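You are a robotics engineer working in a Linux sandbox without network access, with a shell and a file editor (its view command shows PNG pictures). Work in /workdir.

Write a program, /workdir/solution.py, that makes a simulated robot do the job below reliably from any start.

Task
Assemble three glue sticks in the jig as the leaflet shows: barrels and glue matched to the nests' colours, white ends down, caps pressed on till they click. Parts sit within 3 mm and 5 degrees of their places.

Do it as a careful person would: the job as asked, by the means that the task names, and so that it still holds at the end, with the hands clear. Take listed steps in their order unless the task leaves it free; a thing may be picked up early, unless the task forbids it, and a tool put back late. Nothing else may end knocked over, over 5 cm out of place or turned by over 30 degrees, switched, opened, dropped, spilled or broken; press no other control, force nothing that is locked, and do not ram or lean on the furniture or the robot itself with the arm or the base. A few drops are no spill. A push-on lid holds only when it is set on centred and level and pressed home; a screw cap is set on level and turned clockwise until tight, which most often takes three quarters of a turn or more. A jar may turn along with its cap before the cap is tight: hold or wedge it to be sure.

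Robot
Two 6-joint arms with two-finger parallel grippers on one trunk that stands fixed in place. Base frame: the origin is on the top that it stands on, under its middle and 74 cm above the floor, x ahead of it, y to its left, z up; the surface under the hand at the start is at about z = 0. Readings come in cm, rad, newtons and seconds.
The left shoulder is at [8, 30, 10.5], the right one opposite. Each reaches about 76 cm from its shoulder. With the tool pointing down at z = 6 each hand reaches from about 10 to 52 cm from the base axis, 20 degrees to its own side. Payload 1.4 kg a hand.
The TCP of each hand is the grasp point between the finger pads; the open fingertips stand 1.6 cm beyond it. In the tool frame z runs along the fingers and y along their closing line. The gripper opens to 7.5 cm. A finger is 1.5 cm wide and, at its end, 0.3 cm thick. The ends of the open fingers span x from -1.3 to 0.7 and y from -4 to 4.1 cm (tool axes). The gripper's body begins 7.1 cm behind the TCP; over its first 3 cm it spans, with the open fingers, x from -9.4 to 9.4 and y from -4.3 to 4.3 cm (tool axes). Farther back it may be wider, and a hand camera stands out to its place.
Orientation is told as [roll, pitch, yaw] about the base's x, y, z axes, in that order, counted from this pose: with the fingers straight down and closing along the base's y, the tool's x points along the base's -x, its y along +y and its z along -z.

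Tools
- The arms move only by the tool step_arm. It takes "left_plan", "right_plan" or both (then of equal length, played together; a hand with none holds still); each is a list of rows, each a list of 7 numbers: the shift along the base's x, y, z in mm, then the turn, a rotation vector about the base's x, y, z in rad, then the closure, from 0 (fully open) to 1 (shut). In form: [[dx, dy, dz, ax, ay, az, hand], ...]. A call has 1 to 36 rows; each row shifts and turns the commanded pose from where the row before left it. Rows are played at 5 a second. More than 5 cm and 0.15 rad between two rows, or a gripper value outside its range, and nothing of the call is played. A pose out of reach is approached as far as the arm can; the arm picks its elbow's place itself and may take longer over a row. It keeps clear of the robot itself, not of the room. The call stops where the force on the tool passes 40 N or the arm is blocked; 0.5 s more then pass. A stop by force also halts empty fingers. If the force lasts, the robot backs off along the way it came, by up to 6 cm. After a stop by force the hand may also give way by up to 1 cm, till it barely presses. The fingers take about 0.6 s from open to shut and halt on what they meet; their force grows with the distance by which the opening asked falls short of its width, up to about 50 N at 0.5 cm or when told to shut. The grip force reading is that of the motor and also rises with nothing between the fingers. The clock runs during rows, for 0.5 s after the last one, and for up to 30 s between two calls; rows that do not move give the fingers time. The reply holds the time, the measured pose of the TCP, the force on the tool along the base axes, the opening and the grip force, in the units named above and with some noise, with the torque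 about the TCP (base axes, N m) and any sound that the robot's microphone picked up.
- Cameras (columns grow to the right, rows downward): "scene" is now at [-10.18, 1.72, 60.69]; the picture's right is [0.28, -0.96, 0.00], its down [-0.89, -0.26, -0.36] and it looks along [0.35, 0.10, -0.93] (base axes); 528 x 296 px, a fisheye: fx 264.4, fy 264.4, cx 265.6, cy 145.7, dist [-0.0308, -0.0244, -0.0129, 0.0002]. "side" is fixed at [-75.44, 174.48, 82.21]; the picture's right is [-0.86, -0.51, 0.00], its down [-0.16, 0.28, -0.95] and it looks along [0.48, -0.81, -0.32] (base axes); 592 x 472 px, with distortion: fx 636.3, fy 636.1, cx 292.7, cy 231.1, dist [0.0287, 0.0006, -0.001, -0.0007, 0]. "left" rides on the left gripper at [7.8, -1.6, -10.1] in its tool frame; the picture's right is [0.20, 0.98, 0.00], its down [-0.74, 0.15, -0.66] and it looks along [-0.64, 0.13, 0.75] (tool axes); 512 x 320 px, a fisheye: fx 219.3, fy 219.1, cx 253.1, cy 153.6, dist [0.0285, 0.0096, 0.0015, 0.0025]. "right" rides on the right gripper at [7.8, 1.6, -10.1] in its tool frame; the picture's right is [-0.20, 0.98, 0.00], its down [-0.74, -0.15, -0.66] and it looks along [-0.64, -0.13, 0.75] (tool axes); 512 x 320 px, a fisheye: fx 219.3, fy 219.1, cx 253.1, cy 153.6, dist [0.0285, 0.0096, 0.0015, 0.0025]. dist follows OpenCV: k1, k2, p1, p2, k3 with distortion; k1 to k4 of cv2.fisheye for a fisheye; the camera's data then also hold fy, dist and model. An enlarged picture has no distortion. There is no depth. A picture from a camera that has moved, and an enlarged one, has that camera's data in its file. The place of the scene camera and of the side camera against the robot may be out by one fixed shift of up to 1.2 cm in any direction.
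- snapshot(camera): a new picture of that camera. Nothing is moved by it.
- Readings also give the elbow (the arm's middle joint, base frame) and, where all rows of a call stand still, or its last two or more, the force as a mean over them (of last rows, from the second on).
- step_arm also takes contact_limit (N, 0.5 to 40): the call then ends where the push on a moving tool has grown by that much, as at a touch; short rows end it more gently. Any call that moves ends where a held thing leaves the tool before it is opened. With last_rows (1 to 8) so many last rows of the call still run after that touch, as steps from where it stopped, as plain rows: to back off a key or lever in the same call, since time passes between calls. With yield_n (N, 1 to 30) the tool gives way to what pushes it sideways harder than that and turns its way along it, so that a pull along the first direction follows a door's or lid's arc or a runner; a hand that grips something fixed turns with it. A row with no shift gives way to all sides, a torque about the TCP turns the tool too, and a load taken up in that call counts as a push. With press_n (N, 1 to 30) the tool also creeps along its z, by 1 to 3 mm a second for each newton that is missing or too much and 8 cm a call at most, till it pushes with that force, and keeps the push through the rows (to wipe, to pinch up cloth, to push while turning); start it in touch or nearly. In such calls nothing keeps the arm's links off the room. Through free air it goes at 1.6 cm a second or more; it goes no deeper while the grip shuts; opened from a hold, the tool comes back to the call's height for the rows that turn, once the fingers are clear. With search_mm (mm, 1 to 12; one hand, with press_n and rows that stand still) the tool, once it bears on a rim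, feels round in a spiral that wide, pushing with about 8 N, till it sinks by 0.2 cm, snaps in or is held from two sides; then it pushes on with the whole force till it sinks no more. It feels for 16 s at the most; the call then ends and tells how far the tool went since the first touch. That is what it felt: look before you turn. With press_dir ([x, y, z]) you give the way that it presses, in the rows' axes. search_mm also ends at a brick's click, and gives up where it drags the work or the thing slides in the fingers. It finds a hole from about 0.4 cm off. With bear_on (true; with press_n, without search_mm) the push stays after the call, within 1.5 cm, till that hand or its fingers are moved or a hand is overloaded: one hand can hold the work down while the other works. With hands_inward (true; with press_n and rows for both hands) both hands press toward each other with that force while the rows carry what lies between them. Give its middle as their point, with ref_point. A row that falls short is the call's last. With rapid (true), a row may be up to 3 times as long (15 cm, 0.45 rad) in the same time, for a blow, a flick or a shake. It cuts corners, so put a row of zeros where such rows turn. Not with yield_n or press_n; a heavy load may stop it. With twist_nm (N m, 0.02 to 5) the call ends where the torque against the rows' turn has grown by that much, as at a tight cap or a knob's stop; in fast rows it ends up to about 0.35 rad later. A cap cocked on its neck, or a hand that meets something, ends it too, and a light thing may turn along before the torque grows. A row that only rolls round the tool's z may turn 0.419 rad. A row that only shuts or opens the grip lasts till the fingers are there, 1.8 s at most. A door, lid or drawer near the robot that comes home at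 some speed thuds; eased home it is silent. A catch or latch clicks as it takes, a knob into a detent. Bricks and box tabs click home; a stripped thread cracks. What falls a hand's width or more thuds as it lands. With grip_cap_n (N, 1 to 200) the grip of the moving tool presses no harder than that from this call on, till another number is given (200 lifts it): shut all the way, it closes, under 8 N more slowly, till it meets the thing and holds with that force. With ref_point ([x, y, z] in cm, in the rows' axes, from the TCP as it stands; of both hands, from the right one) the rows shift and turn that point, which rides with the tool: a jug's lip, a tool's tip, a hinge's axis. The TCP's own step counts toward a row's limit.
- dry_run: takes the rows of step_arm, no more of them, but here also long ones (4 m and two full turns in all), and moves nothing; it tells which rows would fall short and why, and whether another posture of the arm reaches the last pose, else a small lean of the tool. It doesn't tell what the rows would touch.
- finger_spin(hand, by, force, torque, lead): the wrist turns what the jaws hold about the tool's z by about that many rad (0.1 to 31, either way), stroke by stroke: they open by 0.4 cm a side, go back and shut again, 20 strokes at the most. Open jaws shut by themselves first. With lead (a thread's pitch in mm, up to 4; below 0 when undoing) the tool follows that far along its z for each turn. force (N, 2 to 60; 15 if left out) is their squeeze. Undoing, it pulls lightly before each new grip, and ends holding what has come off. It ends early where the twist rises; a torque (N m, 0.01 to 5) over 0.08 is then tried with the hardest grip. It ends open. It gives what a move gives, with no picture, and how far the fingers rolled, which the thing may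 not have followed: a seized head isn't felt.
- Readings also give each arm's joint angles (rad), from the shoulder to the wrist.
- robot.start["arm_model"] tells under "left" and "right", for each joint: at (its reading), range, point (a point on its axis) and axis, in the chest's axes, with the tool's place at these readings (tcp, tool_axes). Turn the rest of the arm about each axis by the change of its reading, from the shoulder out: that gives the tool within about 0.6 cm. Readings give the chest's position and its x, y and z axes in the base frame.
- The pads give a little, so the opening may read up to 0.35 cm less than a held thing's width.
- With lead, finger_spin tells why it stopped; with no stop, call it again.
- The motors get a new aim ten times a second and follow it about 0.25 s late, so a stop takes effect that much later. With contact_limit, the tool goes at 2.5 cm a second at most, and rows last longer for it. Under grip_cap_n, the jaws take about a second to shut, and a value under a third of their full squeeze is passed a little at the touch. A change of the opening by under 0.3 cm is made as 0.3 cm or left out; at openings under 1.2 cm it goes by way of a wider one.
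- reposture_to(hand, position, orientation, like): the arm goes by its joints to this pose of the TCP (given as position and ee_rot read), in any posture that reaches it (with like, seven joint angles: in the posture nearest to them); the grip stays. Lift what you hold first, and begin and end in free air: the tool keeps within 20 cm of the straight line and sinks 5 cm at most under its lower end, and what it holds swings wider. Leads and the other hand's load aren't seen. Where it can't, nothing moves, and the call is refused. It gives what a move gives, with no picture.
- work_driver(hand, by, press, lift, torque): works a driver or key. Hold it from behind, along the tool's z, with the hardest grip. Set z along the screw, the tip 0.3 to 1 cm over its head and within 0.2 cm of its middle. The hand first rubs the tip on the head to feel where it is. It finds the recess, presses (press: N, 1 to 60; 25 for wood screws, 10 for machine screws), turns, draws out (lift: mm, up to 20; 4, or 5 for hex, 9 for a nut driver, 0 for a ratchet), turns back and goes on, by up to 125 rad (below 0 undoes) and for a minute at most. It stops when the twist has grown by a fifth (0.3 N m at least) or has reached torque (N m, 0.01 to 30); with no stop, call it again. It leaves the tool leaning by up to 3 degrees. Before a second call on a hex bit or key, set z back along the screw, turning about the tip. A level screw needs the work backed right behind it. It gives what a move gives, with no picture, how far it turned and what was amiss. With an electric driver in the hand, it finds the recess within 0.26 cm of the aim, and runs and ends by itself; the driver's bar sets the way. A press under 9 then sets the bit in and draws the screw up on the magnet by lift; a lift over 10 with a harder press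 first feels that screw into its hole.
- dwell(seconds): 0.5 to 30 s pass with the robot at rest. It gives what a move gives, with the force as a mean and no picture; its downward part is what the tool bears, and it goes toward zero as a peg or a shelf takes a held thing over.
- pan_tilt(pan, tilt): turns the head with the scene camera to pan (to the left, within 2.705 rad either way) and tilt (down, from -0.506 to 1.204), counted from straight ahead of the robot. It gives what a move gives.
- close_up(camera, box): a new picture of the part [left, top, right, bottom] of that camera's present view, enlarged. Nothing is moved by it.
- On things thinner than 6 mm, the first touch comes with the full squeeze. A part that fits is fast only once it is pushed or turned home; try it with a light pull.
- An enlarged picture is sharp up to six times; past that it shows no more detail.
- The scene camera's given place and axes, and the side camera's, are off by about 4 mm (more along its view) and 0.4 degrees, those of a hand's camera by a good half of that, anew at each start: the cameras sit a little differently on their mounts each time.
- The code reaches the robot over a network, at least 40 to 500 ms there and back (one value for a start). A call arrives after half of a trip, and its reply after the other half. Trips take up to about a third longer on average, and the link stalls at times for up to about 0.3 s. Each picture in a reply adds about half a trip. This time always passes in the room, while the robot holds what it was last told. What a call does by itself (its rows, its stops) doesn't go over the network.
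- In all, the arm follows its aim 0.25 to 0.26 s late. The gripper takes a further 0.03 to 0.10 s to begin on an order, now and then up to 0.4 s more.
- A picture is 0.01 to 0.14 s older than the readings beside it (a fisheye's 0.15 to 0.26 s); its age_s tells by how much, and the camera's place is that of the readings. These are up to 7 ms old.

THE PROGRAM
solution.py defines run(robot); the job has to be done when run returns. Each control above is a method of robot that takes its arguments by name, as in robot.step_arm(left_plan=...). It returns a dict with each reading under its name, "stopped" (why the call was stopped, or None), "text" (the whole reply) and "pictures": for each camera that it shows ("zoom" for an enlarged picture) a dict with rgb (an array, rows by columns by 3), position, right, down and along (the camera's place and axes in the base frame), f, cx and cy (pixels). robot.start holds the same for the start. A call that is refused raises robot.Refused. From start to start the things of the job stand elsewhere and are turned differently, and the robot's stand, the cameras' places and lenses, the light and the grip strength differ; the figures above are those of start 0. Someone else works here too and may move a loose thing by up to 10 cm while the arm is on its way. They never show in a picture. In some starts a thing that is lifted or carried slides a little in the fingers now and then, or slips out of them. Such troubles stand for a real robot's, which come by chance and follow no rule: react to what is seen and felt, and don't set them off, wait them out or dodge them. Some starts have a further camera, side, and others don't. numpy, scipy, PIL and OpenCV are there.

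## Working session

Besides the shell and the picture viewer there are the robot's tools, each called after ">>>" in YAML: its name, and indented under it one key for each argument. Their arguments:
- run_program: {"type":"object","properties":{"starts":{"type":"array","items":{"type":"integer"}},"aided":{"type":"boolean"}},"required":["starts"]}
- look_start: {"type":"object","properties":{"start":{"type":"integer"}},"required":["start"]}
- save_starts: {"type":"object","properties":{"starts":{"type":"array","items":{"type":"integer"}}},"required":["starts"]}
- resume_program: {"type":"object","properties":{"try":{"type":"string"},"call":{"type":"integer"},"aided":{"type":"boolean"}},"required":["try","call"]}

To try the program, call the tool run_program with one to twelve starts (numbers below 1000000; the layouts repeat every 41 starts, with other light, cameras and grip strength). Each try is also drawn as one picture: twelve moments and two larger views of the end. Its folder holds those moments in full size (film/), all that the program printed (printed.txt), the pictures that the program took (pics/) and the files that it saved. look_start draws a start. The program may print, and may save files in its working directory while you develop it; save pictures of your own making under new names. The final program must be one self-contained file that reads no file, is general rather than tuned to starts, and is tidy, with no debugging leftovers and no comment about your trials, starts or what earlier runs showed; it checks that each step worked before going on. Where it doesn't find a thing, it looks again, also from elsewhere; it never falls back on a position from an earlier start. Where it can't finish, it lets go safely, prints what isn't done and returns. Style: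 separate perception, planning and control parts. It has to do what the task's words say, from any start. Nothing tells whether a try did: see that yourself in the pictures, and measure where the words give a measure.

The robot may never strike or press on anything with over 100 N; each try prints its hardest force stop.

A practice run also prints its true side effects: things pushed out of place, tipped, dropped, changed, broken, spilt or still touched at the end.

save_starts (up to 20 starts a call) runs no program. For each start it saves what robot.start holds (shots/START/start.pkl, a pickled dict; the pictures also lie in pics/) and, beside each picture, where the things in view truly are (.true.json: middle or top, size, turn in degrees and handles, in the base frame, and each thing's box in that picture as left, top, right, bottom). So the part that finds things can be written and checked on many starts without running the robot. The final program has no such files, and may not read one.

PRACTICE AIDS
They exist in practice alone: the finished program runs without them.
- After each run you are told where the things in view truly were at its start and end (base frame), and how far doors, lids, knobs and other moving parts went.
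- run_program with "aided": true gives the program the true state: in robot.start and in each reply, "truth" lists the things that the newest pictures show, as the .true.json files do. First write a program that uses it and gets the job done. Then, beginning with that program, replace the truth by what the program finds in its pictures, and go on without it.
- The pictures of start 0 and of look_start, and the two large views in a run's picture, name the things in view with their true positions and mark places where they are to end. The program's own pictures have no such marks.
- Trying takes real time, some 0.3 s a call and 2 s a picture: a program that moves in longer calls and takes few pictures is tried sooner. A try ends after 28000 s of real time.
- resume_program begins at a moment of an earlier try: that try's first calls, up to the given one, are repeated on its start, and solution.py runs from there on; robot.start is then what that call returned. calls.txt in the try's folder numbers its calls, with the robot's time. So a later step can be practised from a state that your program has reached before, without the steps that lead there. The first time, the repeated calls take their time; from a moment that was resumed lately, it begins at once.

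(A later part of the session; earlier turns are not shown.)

```bash
cd /workdir; cat dev/p1_base.py dev/p2_see.py
```

```text
"""Assembles three glue sticks in their jig: barrels, then glue cores, then caps.

The head camera surveys the bench. Each arm calibrates its joint readings on the jig with its hand
camera, and that camera then guides every grasp and every insertion. Lengths are in cm, angles in
rad, and poses are 4 x 4 matrices in the base frame.
"""
import itertools
from dataclasses import dataclass

import cv2
import numpy as np
from scipy.ndimage import gaussian_filter1d
from scipy.optimize import least_squares
from scipy.sparse.csgraph import dijkstra
from scipy.spatial import ConvexHull
from scipy.spatial.transform import Rotation

# ======================================================================================
# Geometry
# ======================================================================================

EX, EY, UP = np.eye(3)


def norm(v):
    return np.linalg.norm(v, axis=-1)


def unit(v):
    return v / (norm(v)[..., None] + 1e-12)


def turn(vector):
    """Rotation matrices of rotation vectors."""
    vector = np.asarray(vector, float)
    return Rotation.from_rotvec(vector.reshape(-1, 3)).as_matrix().reshape(vector.shape + (3,))


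def turn_vector(matrix):
    """Rotation vectors of rotation matrices."""
    return Rotation.from_matrix(matrix.reshape(-1, 3, 3)).as_rotvec().reshape(matrix.shape[:-1])


def nearest_rotation(matrix):
    u, _, vt = np.linalg.svd(np.array(matrix, float))
    return u @ vt


def make_pose(position=(0, 0, 0), rotation=np.eye(3)):
    position = np.asarray(position, float)
    pose = np.zeros(np.broadcast_shapes(position.shape[:-1], rotation.shape[:-2]) + (4, 4))
    pose[..., :3, :3], pose[..., :3, 3], pose[..., 3, 3] = rotation, position, 1
    return pose


def origin(pose):
    return pose[..., :3, 3]


def axis_of(pose):
    return pose[..., :3, 2]


def inverse(pose):
    return np.linalg.inv(pose)


def carry(pose, points):
    """Points (k, 3) of a pose's own frame, in the outer frame."""
    return np.asarray(points, float) @ np.swapaxes(pose[..., :3, :3], -1, -2) + origin(pose)[..., None, :]


def raised(pose, height):
    return make_pose(np.multiply.outer(height, UP)) @ pose


def swing(start, end):
    """The smallest rotation that takes one direction to another."""
    normal = np.cross(start, end)
    normal = np.where(norm(normal)[..., None] > 1e-9, normal, EY)
    angle = np.arccos(np.clip(np.sum(unit(start) * unit(end), -1), -1, 1))
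    return turn(unit(normal) * angle[..., None])


def angle_between(a, b):
    return np.arccos(np.clip(np.sum(unit(a) * unit(b), -1), -1, 1))


def heading(yaw):
    return np.stack([np.cos(yaw), np.sin(yaw), np.zeros_like(yaw)], -1)


def axial_pose(foot, axis):
    """A pose with z along the axis, y level and x as far down as it can be."""
    yaw, lean = np.arctan2(axis[..., 1], axis[..., 0]), angle_between(axis, UP)
    return make_pose(foot, turn(np.multiply.outer(yaw, UP)) @ turn(np.multiply.outer(lean, EY)))


def twist_between(start, end):
    """Shift of the origin and rotation vector that take one pose to another."""
    rotation = end[..., :3, :3] @ np.swapaxes(start[..., :3, :3], -1, -2)
    return np.concatenate([origin(end) - origin(start), turn_vector(rotation)], -1)


def motion(twist, pivot):
    """The rigid motion that turns about a pivot and then shifts."""
    rotation = turn(twist[..., 3:])
    return make_pose(pivot + twist[..., :3] - rotation @ pivot, rotation)


class Solid:
    """A convex body: an obstacle to the arms and to the view."""

    def __init__(self, corners):
        corners = np.asarray(corners, float)
        planes = np.unique(ConvexHull(corners).equations.round(5), axis=0)
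        self.normals, self.offsets = planes[:, :3], planes[:, 3]
        self.low, self.high = corners.min(0), corners.max(0)

    @classmethod
    def box(cls, pose, xs, ys, zs):
        return cls(carry(pose, list(itertools.product(xs, ys, zs))))

    @classmethod
    def rod(cls, start, end, radius):
        ring = radius * heading(np.arange(12) * np.pi / 6) @ swing(UP, end - start).T
        return cls(np.vstack([start + ring, end + ring]))

    def distance(self, points):
        return (points @ self.normals.T + self.offsets).max(-1)

    def hides(self, eye, points, margin=0.0):
        """Whether the line of sight to each point passes through the body."""
        start = self.normals @ eye + self.offsets - margin
        rate = (points - eye) @ self.normals.T
        crossing = -start / np.where(np.abs(rate) < 1e-9, 1e-9, rate)
        enter = np.where(rate < 0, crossing, 0).max(-1)
        leave = np.where(rate >= 0, crossing, 1).min(-1)
        return np.maximum(enter, 0) < np.minimum(leave, 1)


# ======================================================================================
# Perception
# ======================================================================================

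HUES = {"yellow": 48, "purple": 279, "blue": 210}
TONES = (*HUES, "label", "pale", "dark", "bench", "any")
TONE = {name: index for index, name in enumerate(TONES)}


def ramp(value, zero, one):
    return np.clip((value - zero) / (one - zero), 0, 1)


def camera_pose(picture):
    axes = nearest_rotation([picture["right"], picture["down"], picture["along"]])
    return make_pose(picture["position"], axes.T)


class Lens:
    """The projection of a fisheye camera or of an enlarged, undistorted picture."""

    def __init__(self, picture):
        self.focal = np.array([picture["f"], picture.get("fy", picture["f"])])
        self.centre = np.array([picture["cx"], picture["cy"]])
        self.bend = picture["dist"] if picture.get("model") == "fisheye" else None
        self.size = np.array(np.shape(picture["rgb"])[1::-1])

    def project(self, local):
        if self.bend is None:
            return self.centre + self.focal * local[..., :2] / np.maximum(local[..., 2:], 1e-2)
        radial = norm(local[..., :2]) + 1e-9
        angle = np.arctan2(radial, local[..., 2])
        bent = angle * np.polyval([*self.bend[::-1], 1], np.minimum(angle, 1.4) ** 2)
        return self.centre + self.focal * local[..., :2] * (bent / radial)[..., None]

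    def covers(self, pixels, border=3):
        return ((pixels >= border) & (pixels <= self.size - 1 - border)).all(-1)


class View:
    """A picture, the best known pose of its camera, and each pixel's likeness to each tone."""

    def __init__(self, picture, pose, gains):
        self.lens, self.pose, self.eye = Lens(picture), pose, origin(pose)
        self.image = cv2.GaussianBlur(np.asarray(picture["rgb"], np.float32), (0, 0), 0.8)
        balanced = self.image * np.float32(gains) / 255
        hue, saturation, value = cv2.split(cv2.cvtColor(balanced, cv2.COLOR_RGB2HSV))

        def near(centre, width):
            return ramp(np.abs((hue - centre + 180) % 360 - 180), width + 10, width)

        vivid = ramp(saturation, 0.13, 0.24) * ramp(value * saturation, 0.015, 0.04)
        colours = [near(centre, 22) * vivid for centre in HUES.values()]
        bench = near(140, 38) * ramp(saturation, 0.08, 0.18)
        level = np.median(value[bench > 0.5]) if (bench > 0.5).mean() > 0.03 else 0.62
        red, green = balanced[..., 0] / level, balanced[..., 1] / level
        dark = ramp(green, 0.6, 0.42) * ramp(np.abs(green - red + 0.02), 0.11, 0.065)
        pale = ramp(saturation, 0.26, 0.16) * ramp(value / level, 0.5, 0.75) * (1 - bench)
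        self.tones = np.stack([*colours, np.max(colours, 0), pale, dark, bench, np.ones_like(hue)])

    def project(self, points):
        return self.lens.project((points - self.eye) @ self.pose[:3, :3])

    def tone_at(self, pixels, tones):
        column, row = np.moveaxis(np.clip(np.rint(pixels), 0, self.lens.size - 1).astype(int), -1, 0)
        return self.tones[tones, row, column]

    def colour_at(self, pixels):
        """Interpolated colours at pixels (n, m, 2)."""
        return cv2.remap(self.image, pixels.astype(np.float32), None, cv2.INTER_LINEAR,
                         borderMode=cv2.BORDER_REPLICATE)

    def shows(self, points, blinds):
        shown = self.lens.covers(self.project(points))
        for solid in blinds:
            shown &= ~solid.hides(self.eye, points, 0.08)
        return shown


@dataclass
class Edges:
    """Points on a model's edges, with the direction to the side on which their tone lies."""
    points: np.ndarray
    tangents: np.ndarray
    inward: np.ndarray
    tones: np.ndarray
    facing: np.ndarray

    @classmethod
    def joined(cls, pieces):
        shapes = (3,), (3,), (3,), (), ()
        return cls(*(np.concatenate([np.broadcast_to(piece[i], (len(piece[0]),) + shape) for piece in pieces])
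                     for i, shape in enumerate(shapes)))


@dataclass(frozen=True)
class Shape:
    """A round part. Its frame has the origin in the end that goes down and z along its axis."""
    length: float
    radius: float
    bed: float      # mean height of what it may lie on
    walls: tuple    # (from, to, radius, tone)
    rings: tuple    # (height, radius, tone, side of the tone along z, side from which all of it shows)


SHAPES = {
    "barrel": Shape(10.4, 1.65, 0.6,
                    ((0.3, 1.3, 1.65, "pale"), (1.7, 8.3, 1.66, "own"), (8.9, 10.2, 1.48, "own")),
                    ((0.02, 1.52, "pale", 1, -1), (1.45, 1.65, "own", 1, 0), (10.38, 1.47, "own", -1, 1))),
    "core": Shape(8.8, 1.25, 0.25,
                  ((0.15, 0.95, 1.25, "pale"), (1.3, 8.6, 1.22, "own")),
                  ((0.0, 1.25, "pale", 1, -1), (1.1, 1.25, "own", 1, 0), (8.78, 1.2, "own", -1, 1))),
    "cap": Shape(2.9, 1.8, 0.25,
                 ((0.1, 2.7, 1.8, "dark"),),
                 ((0.0, 1.8, "dark", 1, -1), (2.87, 1.72, "dark", -1, 1))),
}


def sight_axes(poses, eye):
    """Directions from a round thing's axis towards the eye and across; the eye's distance and height."""
    sight = eye - origin(poses)
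    height = np.sum(sight * axis_of(poses), -1)
    radial = sight - height[..., None] * axis_of(poses)
    return unit(radial), np.cross(axis_of(poses), unit(radial)), norm(radial), height


def silhouette(pose, eye, low, high, radius, tone):
    """The two straight outlines of a cylinder."""
    toward, across, distance, _ = sight_axes(pose, eye)
    centres = carry(pose, np.outer(np.linspace(low, high, int((high - low) / 0.2) + 2), UP))
    rim = np.arccos(min(radius / distance, 1))
    for side in (-1, 1):
        out = np.cos(rim) * toward + side * np.sin(rim) * across
        yield centres + radius * out, axis_of(pose), -out, tone, distance > 2 * radius


class RoundModel:
    """How a barrel, a core or a cap looks."""

    def __init__(self, kind, colour):
        self.shape = SHAPES[kind]
        self.tone = {**TONE, "own": TONE[colour or "dark"]}

    def probes(self, poses, eye):
        """Points that should (weight > 0) or should not (weight < 0) show a tone."""
        shape, own = self.shape, self.tone["own"]
        toward, across, distance, height = sight_axes(poses, eye)
        rows = []
        for low, high, radius, tone in shape.walls:
            for level in np.linspace(low + 0.1, high - 0.1, int(high - low + 2)):
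                for angle in (-1.0, -0.45, 0.45, 1.0):
                    rows.append((level, radius * np.cos(angle), radius * np.sin(angle), self.tone[tone], 1, 0))
                rows += [(level, 0.15, side * (radius + 0.35), own, -1.5, 0) for side in (-1, 1)]
                if self.tone[tone] != own:
                    rows += [(level, 0.9 * radius, side * 0.4 * radius, own, -1, 0) for side in (-1, 1)]
        for level, end, (*_, radius, tone) in ((0, -1, shape.walls[0]), (shape.length, 1, shape.walls[-1])):
            for x, y, _ in heading(np.linspace(-1.2, 1.2, 7)):
                rows.append((level + 0.2 * end, (radius + 0.3) * x, (radius + 0.3) * y, own, -1.5, end))
                rows.append((level - 0.3 * end, (radius - 0.2) * x, (radius - 0.2) * y, self.tone[tone], 1, end))
        level, depth, side, tones, weights, end = np.array(rows).T
        face_shows = end * (height[..., None] - level) > 0.6 * distance[..., None] * (weights > 0)
        depth = np.where(face_shows, -depth, depth)
        points = (origin(poses)[..., None, :] + level[:, None] * axis_of(poses)[..., None, :]
                  + depth[..., None] * toward[..., None, :] + side[:, None] * across[..., None, :])
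        return points, tones.astype(int), weights

    def edges(self, pose, eye):
        foot, axis = origin(pose), axis_of(pose)
        toward, across, distance, height = sight_axes(pose, eye)
        pieces = []
        for low, high, radius, tone in self.shape.walls:
            pieces += silhouette(pose, eye, low, high, radius, self.tone[tone])
        angles = (np.arange(48) + 0.5) * np.pi / 24
        out = np.outer(np.cos(angles), toward) + np.outer(np.sin(angles), across)
        for level, radius, tone, side, end in self.shape.rings:
            near = distance * np.cos(angles) > radius + 0.12 * distance
            open_end = end * (height - level) > 0.05 * distance
            inward = np.where(near[:, None], side * axis, -out)
            tones = np.where(open_end & (near | (tone == "dark")), TONE["any"], self.tone[tone])
            pieces.append((foot + level * axis + radius * out, np.cross(axis, out), inward, tones, near | open_end))
        return Edges.joined(pieces)


class JigModel:
    """The jig: three nests in a row along y on a plate, each with a colour label on its -x side."""
    NESTS = (7.5, 0.0, -7.5)
    FLOOR, RIM, RADIUS = 1.2, 4.0, 2.4
    PLATE_X, PLATE_Y = (-4.5, 3.4), (-11.96, 11.96)
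    LABEL_X, LABEL_Y = (-4.1, -2.7), 2.0
    WALLS = [Solid.rod(nest * EY, nest * EY + 4.0 * UP, 2.4) for nest in NESTS]

    def __init__(self, colours=("label",) * 3):
        self.colours = colours

    @classmethod
    def label_points(cls, nest):
        return np.array([(x, nest + y, cls.FLOOR) for x in (-3.8, -3.4, -3.0) for y in (-1.6, -0.8, 0, 0.8, 1.6)])

    @classmethod
    def plate_points(cls):
        return np.array([(x, y, cls.FLOOR) for x in (-3.9, -3.0, 2.6) for y in (-11.0, -4.7, -2.8, 2.8, 4.7, 11.0)])

    def probes(self, poses, eye):
        labels = [(self.label_points(nest), colour, 1) for nest, colour in zip(self.NESTS, self.colours)]
        around = [(x, nest + y, self.FLOOR) for nest in self.NESTS
                  for x, y in [*itertools.product((-4.6, -2.3), (-1.7, 1.7)), (-4.6, 0), (-3.4, -2.6), (-3.4, 2.6)]]
        bench = [(x, y, 0) for x in (-5.8, 6.5) for y in np.linspace(-11, 11, 6)]
        groups = (*labels, (around, "label", -1.5), (self.plate_points(), "bench", -1), (bench, "bench", 1))
        return grouped_probes(poses, groups)

    def edges(self, pose, eye):
        pieces = []
        out = heading(np.arange(40) * np.pi / 20)
        viewpoint = carry(inverse(pose), [eye])[0]
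        for nest in self.NESTS:
            pieces += silhouette(make_pose(nest * EY), viewpoint, self.FLOOR + 0.3, self.RIM - 0.2, self.RADIUS, TONE["any"])
            for radius, level in ((self.RADIUS, self.RIM), (1.91, self.RIM), (1.706, self.RIM - 0.22)):
                points = np.array([0, nest, level]) + radius * out
                sight = unit(viewpoint - points)
                facing = (sight[:, 2] > 0.1) & ((level == self.RIM) | (sight[:, 2] > np.sum(sight * out, 1) + 0.05))
                pieces.append((points, np.cross(UP, out), -out, TONE["any"], facing))
            pieces += self._outline(self.LABEL_X, (nest - self.LABEL_Y, nest + self.LABEL_Y), 0.3, "label")
        pieces += self._outline(self.PLATE_X, self.PLATE_Y, 0.8, "any")
        edges, rotation = Edges.joined(pieces), pose[:3, :3]
        points = carry(pose, edges.points)
        for nest, wall in zip(self.NESTS, self.WALLS):
            own = (edges.points[:, 2] > self.FLOOR) & (np.abs(edges.points[:, 1] - nest) < self.RADIUS + 0.1)
            edges.facing &= own | ~wall.hides(viewpoint, edges.points, 0.15)
        return Edges(points, edges.tangents @ rotation.T, edges.inward @ rotation.T, edges.tones, edges.facing)

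    def _outline(self, xs, ys, step, tone):
        corners = np.array([(xs[i], ys[j], self.FLOOR) for i, j in ((0, 0), (1, 0), (1, 1), (0, 1))])
        for start, end in zip(corners, np.roll(corners, -1, 0)):
            points = np.linspace(start, end, int(norm(end - start) / step) + 2)[1:-1]
            yield points, unit(end - start), np.cross(UP, unit(end - start)), TONE[tone], True


class LeafletModel:
    """The leaflet on its stand: origin in the middle of its lower edge, x towards the back."""
    HALF_WIDTH, HEIGHT, LEAN, DEPTH = 21.1, 26.3, 0.53, 19.3

    def probes(self, poses, eye):
        along, heights = np.linspace(-20.3, 20.3, 15), (2, 6, 10, 14, 18, 22)
        sheet = [(self.LEAN * z, y, z) for z in (0.6, 1.2) for y in along]
        sheet += [(self.LEAN * z, y, z) for z in heights for y in along[[0, -1]]]
        beside = [(self.LEAN * z, y, z) for z in heights for y in (-22, 22)]
        front = [(x, y, 0) for x in (-0.9, -2.0) for y in along]
        groups = (sheet, "pale", 1), (beside, "pale", -1), (front, "pale", -0.5), (front, "bench", 0.5)
        return grouped_probes(poses, groups)

    def solid(self, pose):
        side = (0, 0), (self.LEAN * self.HEIGHT, self.HEIGHT), (self.LEAN * self.HEIGHT + 2, self.HEIGHT), (self.DEPTH, 0)
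        return Solid(carry(pose, [(x, y, z) for x, z in side for y in (-self.HALF_WIDTH, self.HALF_WIDTH)]))


def grouped_probes(poses, groups):
    points = np.vstack([group[0] for group in groups])
    tones = np.concatenate([[TONE[tone]] * len(members) for members, tone, _ in groups])
    weights = np.concatenate([[weight] * len(members) for members, _, weight in groups])
    return carry(poses, points), tones, weights


class Guess:
    """An expected pose with its uncertainty: shifts and turns about a pivot, one sigma each."""

    def __init__(self, pose, shifts, turns, pivot=None):
        self.pose, self.pivot = pose, origin(pose) if pivot is None else pivot
        self.spread = np.array([[*shift, 0, 0, 0] for shift in shifts] + [[0, 0, 0, *axis] for axis in turns])

    def at(self, sigmas):
        return motion(sigmas @ self.spread, self.pivot) @ self.pose


@dataclass
class Sighting:
    pose: np.ndarray
    likeness: float          # agreement of the tones, at most 1
    support: float           # share of the visible edge points that the picture confirms
    count: int               # number of confirmed edge points
    covariance: np.ndarray   # of the twist about the eye, from the picture alone

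    @property
    def sure(self):
        return self.support > 0.5 and self.count >= 30 and (self.likeness > 0.4 or self.support > 0.75)

    @property
    def merit(self):
        return self.support + 0.5 * self.likeness


def likeness(view, model, poses, blinds=()):
    """How well the picture's tones agree with the model at each pose; hidden probes count little."""
    points, tones, weights = model.probes(poses, view.eye)
    shown = view.shows(points, blinds)
    agreement = (view.tone_at(view.project(points), tones) * shown) @ weights
    positive = np.maximum(weights, 0)
    return agreement / (0.8 * (shown @ positive) + 0.2 * positive.sum())


def blinds_near(view, model, guess, blinds):
    """The bodies that may hide part of the model."""
    steps = 2 * np.eye(len(guess.spread))
    points = model.probes(guess.at(np.vstack([steps, -steps])), view.eye)[0]
    return [solid for solid in blinds if solid.hides(view.eye, points, 0.3).any()]


def search(view, model, guess, blinds, seed=0, rounds=10, samples=160):
    """Cross-entropy search for the pose whose tones agree best; returns it in sigmas of the guess."""
    random, size = np.random.default_rng(seed), len(guess.spread)
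    mean, covariance = np.zeros(size), 1.7 * np.eye(size)
    for _ in range(rounds):
        tries = np.vstack([mean, random.multivariate_normal(mean, covariance, samples)])
        scores = likeness(view, model, guess.at(tries), blinds) - 0.008 * (tries ** 2).sum(1)
        best = tries[np.argsort(-scores)[:samples // 10]]
        mean, covariance = best.mean(0), 0.7 * np.cov(best.T) + 0.25 * covariance
    return mean


def find_edges(view, edges, reach):
    """For each model edge point the nearest fitting edge of the picture, along its normal."""
    pixels = view.project(edges.points)
    tangents = unit(view.project(edges.points + 0.01 * edges.tangents) - pixels)
    normals = tangents[:, ::-1] * [1, -1]
    inward = view.project(edges.points + 0.01 * edges.inward) - pixels
    normals *= np.where(np.sum(normals * inward, 1) > 0, -1, 1)[:, None]
    steps = np.arange(-reach - 3, reach + 3.1, 0.5)
    lines = pixels[:, None] + steps[:, None] * normals[:, None]
    profile = sum(view.colour_at(lines + side * tangents[:, None]) for side in (-1.5, 0, 1.5)) / 3
    slope = 2 * norm(gaussian_filter1d(profile, 1.5, axis=1, order=1))
    inside, outside = (view.tone_at(lines + side * normals[:, None], edges.tones[:, None]) for side in (-3, 3))
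    fitting = np.where(edges.tones[:, None] == TONE["any"], 1, 0.05 + inside * (1 - 0.75 * outside))
    peak = (slope >= np.roll(slope, 1, 1)) & (slope > np.roll(slope, -1, 1)) & (np.abs(steps) <= reach)
    merit = peak * (slope > 2.0) * np.sqrt(slope) * fitting * np.exp(-(steps / reach) ** 2)
    rows, best = np.arange(len(pixels)), np.clip(merit.argmax(1), 1, len(steps) - 2)
    before, at, after = (slope[rows, best + k] for k in (-1, 0, 1))
    offset = steps[best] + 0.5 * np.clip(0.5 * (before - after) / (before - 2 * at + after - 1e-6), -0.5, 0.5)
    found = (merit[rows, best] > 0) & (fitting[rows, best] > 0.12)
    return offset, normals, found


def fit_edges(view, model, guess, blinds, sigmas):
    """Moves the model from a rough pose onto the picture's edges."""
    pixels_per_cm = view.lens.focal[0] / norm(origin(guess.pose) - view.eye)
    for reach in np.maximum(np.array([0.5, 0.4, 0.3, 0.2, 0.13, 0.09, 0.06, 0.06]) * pixels_per_cm, 2.5):
        edges = model.edges(guess.at(sigmas), view.eye)
        visible = edges.facing & view.shows(edges.points, blinds)
        offset, normals, found = find_edges(view, edges, reach)
        found &= visible

        def shift_by(steps, points=edges.points, normals=normals):
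            return np.sum((view.project(carry(steps, points)) - view.project(points)) * normals, -1).T / 1e-3

        nudges = guess.at(sigmas + 1e-3 * np.eye(len(sigmas))) @ inverse(guess.at(sigmas))
        jacobian, step = shift_by(nudges), np.zeros(len(sigmas))
        for _ in range(6):
            residual = offset - jacobian @ step
            weights = found / (1 + (residual / (reach / 4)) ** 2) / max(1.5, reach / 2) ** 2
            step = np.linalg.solve(jacobian.T * weights @ jacobian + np.eye(len(sigmas)),
                                   jacobian.T @ (weights * offset) - sigmas)
        sigmas = sigmas + step
    confirmed = found & (np.abs(residual) < max(1.2, 0.03 * pixels_per_cm))
    jacobian = shift_by(motion(1e-3 * np.eye(6), view.eye))
    covariance = np.linalg.inv(jacobian.T * (weights * confirmed) @ jacobian + 1e-2 * np.eye(6))
    pose = guess.at(sigmas)
    return Sighting(pose, float(likeness(view, model, pose, blinds)), confirmed.sum() / max(visible.sum(), 1),
                    int(confirmed.sum()), covariance)


def locate(view, model, guess, blinds=(), searches=3):
    """Fits the model's edges, from the guess itself and from poses that a search by tones gives."""
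    blinds = blinds_near(view, model, guess, blinds)
    best = fit_edges(view, model, guess, blinds, np.zeros(len(guess.spread)))
    for seed in range(searches):
        if best.support < 0.88 or not best.sure:
            fit = fit_edges(view, model, guess, blinds, search(view, model, guess, blinds, seed))
            best = max(best, fit, key=lambda fit: fit.merit)
    return best
```

```bash
cd /workdir; cat dev/p2b_survey.py dev/p4_ctrl.py
```

```text
@dataclass
class Part:
    kind: str
    colour: str    # None for a cap
    pose: np.ndarray

    def __str__(self):
        return f"{self.colour} {self.kind}" if self.colour else self.kind

    @property
    def shape(self):
        return SHAPES[self.kind]

    @property
    def model(self):
        return RoundModel(self.kind, self.colour)

    @property
    def centre(self):
        return origin(self.pose) + self.shape.length / 2 * axis_of(self.pose)

    @property
    def upright(self):
        return abs(axis_of(self.pose)[2]) > 0.95

    @property
    def solid(self):
        return Solid.rod(*carry(self.pose, [(0, 0, 0), (0, 0, self.shape.length)]), 1.02 * self.shape.radius)

    def moved_to(self, pose):
        return Part(self.kind, self.colour, pose)

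    def guess(self, across, height, tilt, yaw=0.0):
        """The part near where it is, with these sigmas; a lying part may also be turned by `yaw`."""
        turns = tilt * self.pose[:3, :2].T if self.upright else [tilt * self.pose[:3, 1], (tilt + yaw) * UP]
        return Guess(self.pose, np.diag([across, across, height]), turns, self.centre)


def grid(*ranges):
    return np.stack(np.meshgrid(*(np.arange(*r) for r in ranges), indexing="ij"), -1).reshape(-1, len(ranges))


def level_poses(places):
    """Poses on the bench from rows of x, y and yaw."""
    return make_pose(places * [1, 1, 0], turn(places * UP))


def rate_poses(view, model, poses, blinds):
    """Likeness of many poses; only the best of them are checked for what hides them."""
    scores = np.concatenate([likeness(view, model, chunk) for chunk in np.array_split(poses, len(poses) // 2000 + 1)])
    best = np.argsort(-scores)[:600]
    scores = likeness(view, model, poses[best], blinds)
    order = np.argsort(-scores)
    return poses[best][order], scores[order]


def find_fixture(view, model, places, blinds):
    """The best level pose of a large thing, from a grid of places, and its likeness."""
    poses, _ = rate_poses(view, model, level_poses(places), blinds)
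    guess = Guess(poses[0], [EX, EY], [0.05 * UP])
    pose = guess.at(search(view, model, guess, blinds))
    return pose, float(likeness(view, model, pose, blinds))


def white_gains(view, jig):
    """Colour gains that make the jig's plate grey."""
    colours = view.colour_at(view.project(carry(jig, JigModel.plate_points()))[None])[0]
    colours = colours[(colours.max(1) < 240) & (colours.min(1) > 30)]
    if len(colours) < 4:
        return np.ones(3)
    return np.clip(1 / np.median(colours / colours.mean(1, keepdims=True), 0), 0.8, 1.25)


def read_labels(view, jig):
    """The colour of each nest's label."""
    pixels = [view.project(carry(jig, JigModel.label_points(nest))) for nest in JigModel.NESTS]
    return max(itertools.permutations(HUES),
               key=lambda order: sum(view.tone_at(at, TONE[colour]).sum() for at, colour in zip(pixels, order)))


def resting_poses(view, kind, colour, spots, blinds):
    """Standing and lying poses at those spots of the bench where the part's tone shows."""
    shape, poses = SHAPES[kind], []
    ends, yaws = ([UP], np.arange(12) * np.pi / 12) if kind == "cap" else ([UP, -UP], np.arange(24) * np.pi / 12)
    for axes, height in ((np.array(ends), 0.3 + shape.length / 2), (heading(yaws), shape.bed + shape.radius)):
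        centres = np.c_[spots, np.full(len(spots), height)]
        offsets = 0.6 * shape.radius * view.pose[:3, :2].T
        tone = np.mean([view.tone_at(view.project(centres + sign * offset), TONE[colour or "dark"])
                        for offset in offsets for sign in (-1, 1)], 0)
        centres = centres[tone > 0.45]
        centres = centres[view.shows(centres, blinds)]
        poses.append(axial_pose(centres[:, None] - shape.length / 2 * axes, axes).reshape(-1, 4, 4))
    return poses


def likely_parts(view, kind, colour, spots, blinds, count):
    """The likeliest few standing and lying parts of a kind, at different places, the best first."""
    rated = []
    for poses in filter(len, resting_poses(view, kind, colour, spots, blinds)):
        parts = []
        for pose, score in zip(*rate_poses(view, RoundModel(kind, colour), poses, blinds)):
            part = Part(kind, colour, pose)
            if score < 0.25 or len(parts) == count:
                break
            if all(norm(part.centre - other.centre) > 2.5 for _, other in parts):
                parts.append((score, part))
        rated += parts
    return [part for _, part in sorted(rated, key=lambda pair: -pair[0])]


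class Survey:
    """One look at the bench with the head camera, and the close-ups that it takes."""
    CLEAR, ENOUGH = 1.12, 0.95    # merits of a sighting

    def __init__(self, camera, bench, robot_solids):
        self.camera, self.bench, self.robot_solids = camera, bench, robot_solids
        self.whole, self.close_ups = camera.whole(), []

    def blinds(self, *without):
        return self.robot_solids + self.bench.solids(*without)

    def close_up(self, point):
        for view in self.close_ups:
            if view.lens.covers(view.project(point), 0.17 * view.lens.size[0]):
                return view
        self.close_ups.append(self.camera.close_up(self.whole.pose, [point], 13))
        return self.close_ups[-1]

    def contradicts(self, part):
        """Whether the place of a part is in view, but the part is not there."""
        points, _, weights = part.model.probes(part.pose, self.whole.eye)
        if self.whole.shows(points[weights > 0], self.blinds(part)).mean() < 0.4:
            return False
        nearby = make_pose(grid((-0.3, 0.4, 0.3), (-0.3, 0.4, 0.3), (0, 1))) @ part.pose
        return likeness(self.whole, part.model, nearby, self.blinds(part)).max() < 0.3

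    def find(self, kind, colour):
        """The best sighting of such a part among what is not explained yet, as (merit, part)."""
        best, searched, blinds = (0, None), [], self.blinds()
        for rough in likely_parts(self.whole, kind, colour, self.bench.spots(0.8), blinds, 4):
            view = self.close_up(rough.centre)
            if view in searched:
                continue
            searched.append(view)
            for part in likely_parts(view, kind, colour, self.bench.spots(0.5), blinds, 2):
                height = 0.2 if part.upright else 0.8 * part.shape.bed
                seen = locate(view, part.model, part.guess(0.4, height, 0.012, 0.12), blinds, 1)
                part = part.moved_to(seen.pose)
                merit = seen.merit - 0.15 * (part.upright == (kind == "barrel"))
                if seen.sure and seen.likeness > 0.4 and merit > best[0] and self.bench.has_room_for(part):
                    best = merit, part
            if best[0] > self.CLEAR:
                break
        return best

    def update(self):
        """Strikes off the parts that are gone and looks for those that are missing, the clearest first."""
        bench = self.bench
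        bench.loose = [part for part in bench.loose if not self.contradicts(part)]
        while bench.missing():
            doubtful, before = [], len(bench.loose)
            for kind, colour in bench.missing():
                merit, part = self.find(kind, colour)
                if merit > self.CLEAR:
                    bench.add(part)
                elif merit > self.ENOUGH:
                    doubtful.append((merit, part))
            if len(bench.loose) == before:
                if not doubtful:
                    return
                bench.add(max(doubtful, key=lambda option: option[0])[1])


class Bench:
    """What is known of the things on the bench."""
    SEATS = {"barrel": JigModel.FLOOR, "core": 3.6, "cap": 9.9}    # heights of the parts' lower ends when home
    POLE = Solid.rod(np.zeros(3), np.array([-12.0, 0, 62]), 4.5)   # carries the head
    POLE_FOOT = Solid.rod(np.zeros(3), np.array([-5.0, 0, 26]), 5.5)

    def __init__(self, jig, colours):
        self.jig, self.jig_model, self.leaflet = jig, JigModel(colours), None
        self.nests = {colour: carry(jig, [nest * EY])[0] for colour, nest in zip(colours, JigModel.NESTS)}
        self.nest_solids = [Solid.rod(nest, nest + JigModel.RIM * UP, JigModel.RADIUS) for nest in self.nests.values()]
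        self.plate = Solid.box(jig, JigModel.PLATE_X, (-14.5, 14.5), (0, JigModel.FLOOR))
        self.loose, self.placed, self.holders = [], {}, {}

    def seated(self, kind, colour):
        """A part as it sits in the finished stick of that colour."""
        return Part(kind, None if kind == "cap" else colour, make_pose(self.nests[colour] + self.SEATS[kind] * UP))

    def spots(self, step):
        return carry(self.jig, grid((-34, 36, step), (-64, 64, step), (0, 1)))[:, :2]

    def missing(self):
        """Kind and colour of each part that is neither in place nor known to be lying about."""
        wanted = [(kind, None if kind == "cap" else colour) for kind in SHAPES for colour in self.nests
                  if (kind, colour) not in self.placed]
        for part in self.loose:
            wanted.remove((part.kind, part.colour))
        return wanted

    def has_room_for(self, part):
        points = carry(part.pose, np.outer(np.linspace(0.2, 0.8, 4) * part.shape.length, UP))
        return all(solid.distance(points).min() > 0.5 * part.shape.radius for solid in self.solids())

    def add(self, part):
        """Notes a loose part, with the cradle under a raised barrel and the tray under a standing core."""
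        self.loose.append(part)
        foot = origin(part.pose) * [1, 1, 0]
        if part.kind == "barrel" and not part.upright and part.centre[2] > 2.15:
            frame = make_pose(foot, axial_pose(foot, axis_of(part.pose) * [1, 1, 0])[:3, :3] @ turn(-np.pi / 2 * EY))
            blocks = [Solid.box(frame, (x - 0.35, x + 0.35), (-2.1, 2.1), (0, 2.2)) for x in (1.6, 7.4)]
            self.holders.setdefault(str(part), blocks)
        if part.kind == "core" and part.upright:
            self.holders[str(part)] = [Solid.rod(foot, foot + 1.2 * UP, 5.4)]

    def fixtures(self):
        leaflet = [] if self.leaflet is None else [LeafletModel().solid(self.leaflet)]
        return [*leaflet, *self.nest_solids]

    def solids(self, *without):
        """Everything that stands up from the bench, but for some parts."""
        parts = [part for part in [*self.loose, *self.placed.values()] if not any(part is other for other in without)]
        return self.fixtures() + [part.solid for part in parts]

    def obstacles(self, *without):
        return [self.POLE, self.plate, *itertools.chain(*self.holders.values()), *self.solids(*without)]

    def free_spots(self, view, blinds):
        """Places near the jig where the picture shows bare bench all around."""
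        spots = carry(self.jig, grid((-16, 13, 4), (-36, 45, 4), (0, 1)))
        around = spots[:, None] + np.vstack([radius * heading(np.arange(12) * np.pi / 6) for radius in (2, 4.5, 7)])
        bare = view.tone_at(view.project(around), TONE["bench"]) * view.shows(around, blinds)
        return spots[bare.mean(1) > 0.9]


# ======================================================================================
# Control
# ======================================================================================

class Setback(Exception):
    """A step did not work; the bench has to be looked at anew."""


class Camera:
    """Takes whole pictures and close-ups; `correct` turns a camera pose as read into the true one."""

    def __init__(self, robot, name, correct):
        self.robot, self.name, self.correct = robot, name, correct
        self.lens, self.gains = Lens(robot.start["pictures"][name]), np.ones(3)

    def whole(self):
        return self._view(self.robot.snapshot(camera=self.name)["pictures"][self.name])

    def close_up(self, pose, points, margin):
        """An enlarged view of some points and what lies within `margin` of them, for the camera at `pose`."""
        local = carry(inverse(pose), points)
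        pixels = self.lens.project(np.vstack([local + margin * way for way in (EX, -EX, EY, -EY)]))
        pixels = np.clip(pixels, 0, self.lens.size - 1)
        side = np.clip(np.ptp(pixels, axis=0).max(), 86, self.lens.size.min() - 1)
        corner = np.clip((pixels.min(0) + pixels.max(0) - side) / 2, 0, self.lens.size - 1 - side)
        box = [int(value) for value in (*corner, *(corner + side))]
        return self._view(self.robot.close_up(camera=self.name, box=box)["pictures"]["zoom"])

    def _view(self, picture):
        return View(picture, self.correct(camera_pose(picture)), self.gains)


class Head:
    """The scene camera; its error of place is found from the jig."""
    TILT = 0.95

    def __init__(self, robot):
        self.robot, self.pan, self.error = robot, None, np.eye(4)
        self.camera = Camera(robot, "scene", lambda as_read: self.error @ as_read)

    def face(self, pan):
        if pan != self.pan:
            self.robot.pan_tilt(pan=pan, tilt=self.TILT)
            self.pan = pan


class Arm:
    """Moves one arm in true poses, as its calibration gives them."""
    ROW_SHIFT, ROW_TURN, MAX_ROWS = 3.6, 0.13, 36
    TUCKED = (-0.3, 1.85, 1.2)    # shoulder, elbow and wrist
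    REARED = (-0.62, 1.55, 0.4)
    AHEAD = (0.0, 1.3, 1.2)

    def __init__(self, robot, side):
        self.robot, self.side, self.reading, self.closure = robot, side, robot.start, 0.0
        self.chain = Chain(robot.start, side)
        self.calibration = Calibration(self.chain)
        self.body = Body(self.calibration, inverse(self.as_read) @ camera_pose(robot.start["pictures"][side]))
        self.camera = Camera(robot, side, lambda as_read: self.calibration.camera(self.joints, as_read))

    def read(self, name):
        return np.array(self.reading[f"{self.side}_{name}"], float)

    @property
    def joints(self):
        return self.read("joint angles")[self.chain.used]

    @property
    def width(self):
        return float(self.read("grip_width"))

    @property
    def as_read(self):
        rotation = Rotation.from_euler("xyz", self.read("ee_rot")).as_matrix()
        return make_pose(self.read("position"), rotation @ np.diag([-1.0, 1.0, -1.0]))

    @property
    def pose(self):
        return self.calibration.correction(self.joints) @ self.as_read

    @property
    def camera_as_read(self):
        return self.as_read @ self.body.camera_in_tool

    def look(self, points, margin):
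        return self.camera.close_up(self.camera.correct(self.camera_as_read), points, margin)

    def fingers(self):
        return self.body.fingers(self.pose, self.width + 0.1)

    def solids(self):
        return [self.body.pedestal, self.body.mount, *self.body.solids(self.joints, self.width)]

    def posture(self, pitches):
        """Joints with the arm in the plane straight ahead of its base."""
        swung = signed_angle(self.chain.axes[0], self.chain.wrist - self.chain.points[0], EX)
        return np.array([self.chain.home[0] + swung, *pitches, np.pi / 2, 0.0])

    def play(self, twists, rest=0, **options):
        """Plays rows of shifts and turns, then `rest` still rows; tells whether nothing stopped them."""
        twists = np.vstack([np.reshape(twists, (-1, 6)), np.zeros((rest, 6))])
        rows = np.c_[10 * twists[:, :3], twists[:, 3:], np.full(len(twists), self.closure)]
        for chunk in np.array_split(rows, -(-len(rows) // self.MAX_ROWS)):
            self.reading = self.robot.step_arm(**{f"{self.side}_plan": chunk.tolist()}, **options)
            if self.reading["stopped"]:
                return False
        return True

    def follow(self, waypoints):
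        """Moves through joint waypoints, easing in and out."""
        corners = np.vstack([self.joints, waypoints])
        dense = np.vstack([np.linspace(a, b, 60) for a, b in zip(corners, corners[1:])])
        poses = self.chain.tool(dense)
        steps = twist_between(poses[:-1], poses[1:])
        effort = np.max([norm(steps[:, :3]) / self.ROW_SHIFT, norm(steps[:, 3:]) / self.ROW_TURN,
                         np.abs(np.diff(dense, axis=0)).max(1) / self.ROW_TURN], 0)
        progress = np.r_[0, np.cumsum(effort)]
        pace = np.r_[0.3, 0.65, np.ones(max(int(progress[-1]) - 1, 1)), 0.65, 0.3]
        marks = np.r_[0, np.cumsum(pace)] * progress[-1] / pace.sum()
        poses = self.chain.tool(np.transpose([np.interp(marks, progress, column) for column in dense.T]))
        if not self.play(twist_between(poses[:-1], poses[1:])):
            raise Setback(f"the {self.side} arm was stopped on its way: {self.reading['stopped']}")

    def travel(self, goal, obstacles, load=()):
        """Moves to a posture on a way that keeps clear of the obstacles."""
        for wanted in (2.5, 1.2):
            path = plan_path(self.body, self.joints, goal, obstacles, self.width, load, wanted)
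            if path is not None:
                return self.follow(path)
        raise Setback(f"the {self.side} arm finds no free way")

    def miss(self, target):
        """The twist, in read poses, that is left to a true pose."""
        correction = self.calibration.correction(self.calibration.joints_for(target))
        return twist_between(self.as_read, inverse(correction) @ target)

    def move(self, target, stride=1.5, **options):
        """Moves in a straight line; tells whether nothing stopped it."""
        twist = self.miss(target)
        count = int(max(norm(twist[:3]) / stride, norm(twist[3:]) / 0.07)) + 1
        return self.play([twist / count] * count, **options)

    def settle(self, target, point, tolerance, tries=8):
        """Works against the joints' friction until a point of the hand's frame is where the target has it."""
        for _ in range(tries):
            off = (carry(target, [point]) - carry(self.pose, [point]))[0]
            askew = norm(self.miss(target)[3:]) > 0.02
            if norm(off * [1, 1, 0.3]) < tolerance and not askew:
                return
            if not self.move(target if askew else make_pose(off) @ self.pose):
                raise Setback(f"the {self.side} hand was stopped: {self.reading['stopped']}")

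    def open(self, width):
        self.closure = 1 - width / FULL_OPENING
        self.play([], rest=2)

    def shut(self, force):
        self.closure = 1.0
        self.play([], rest=5, grip_cap_n=force)
```

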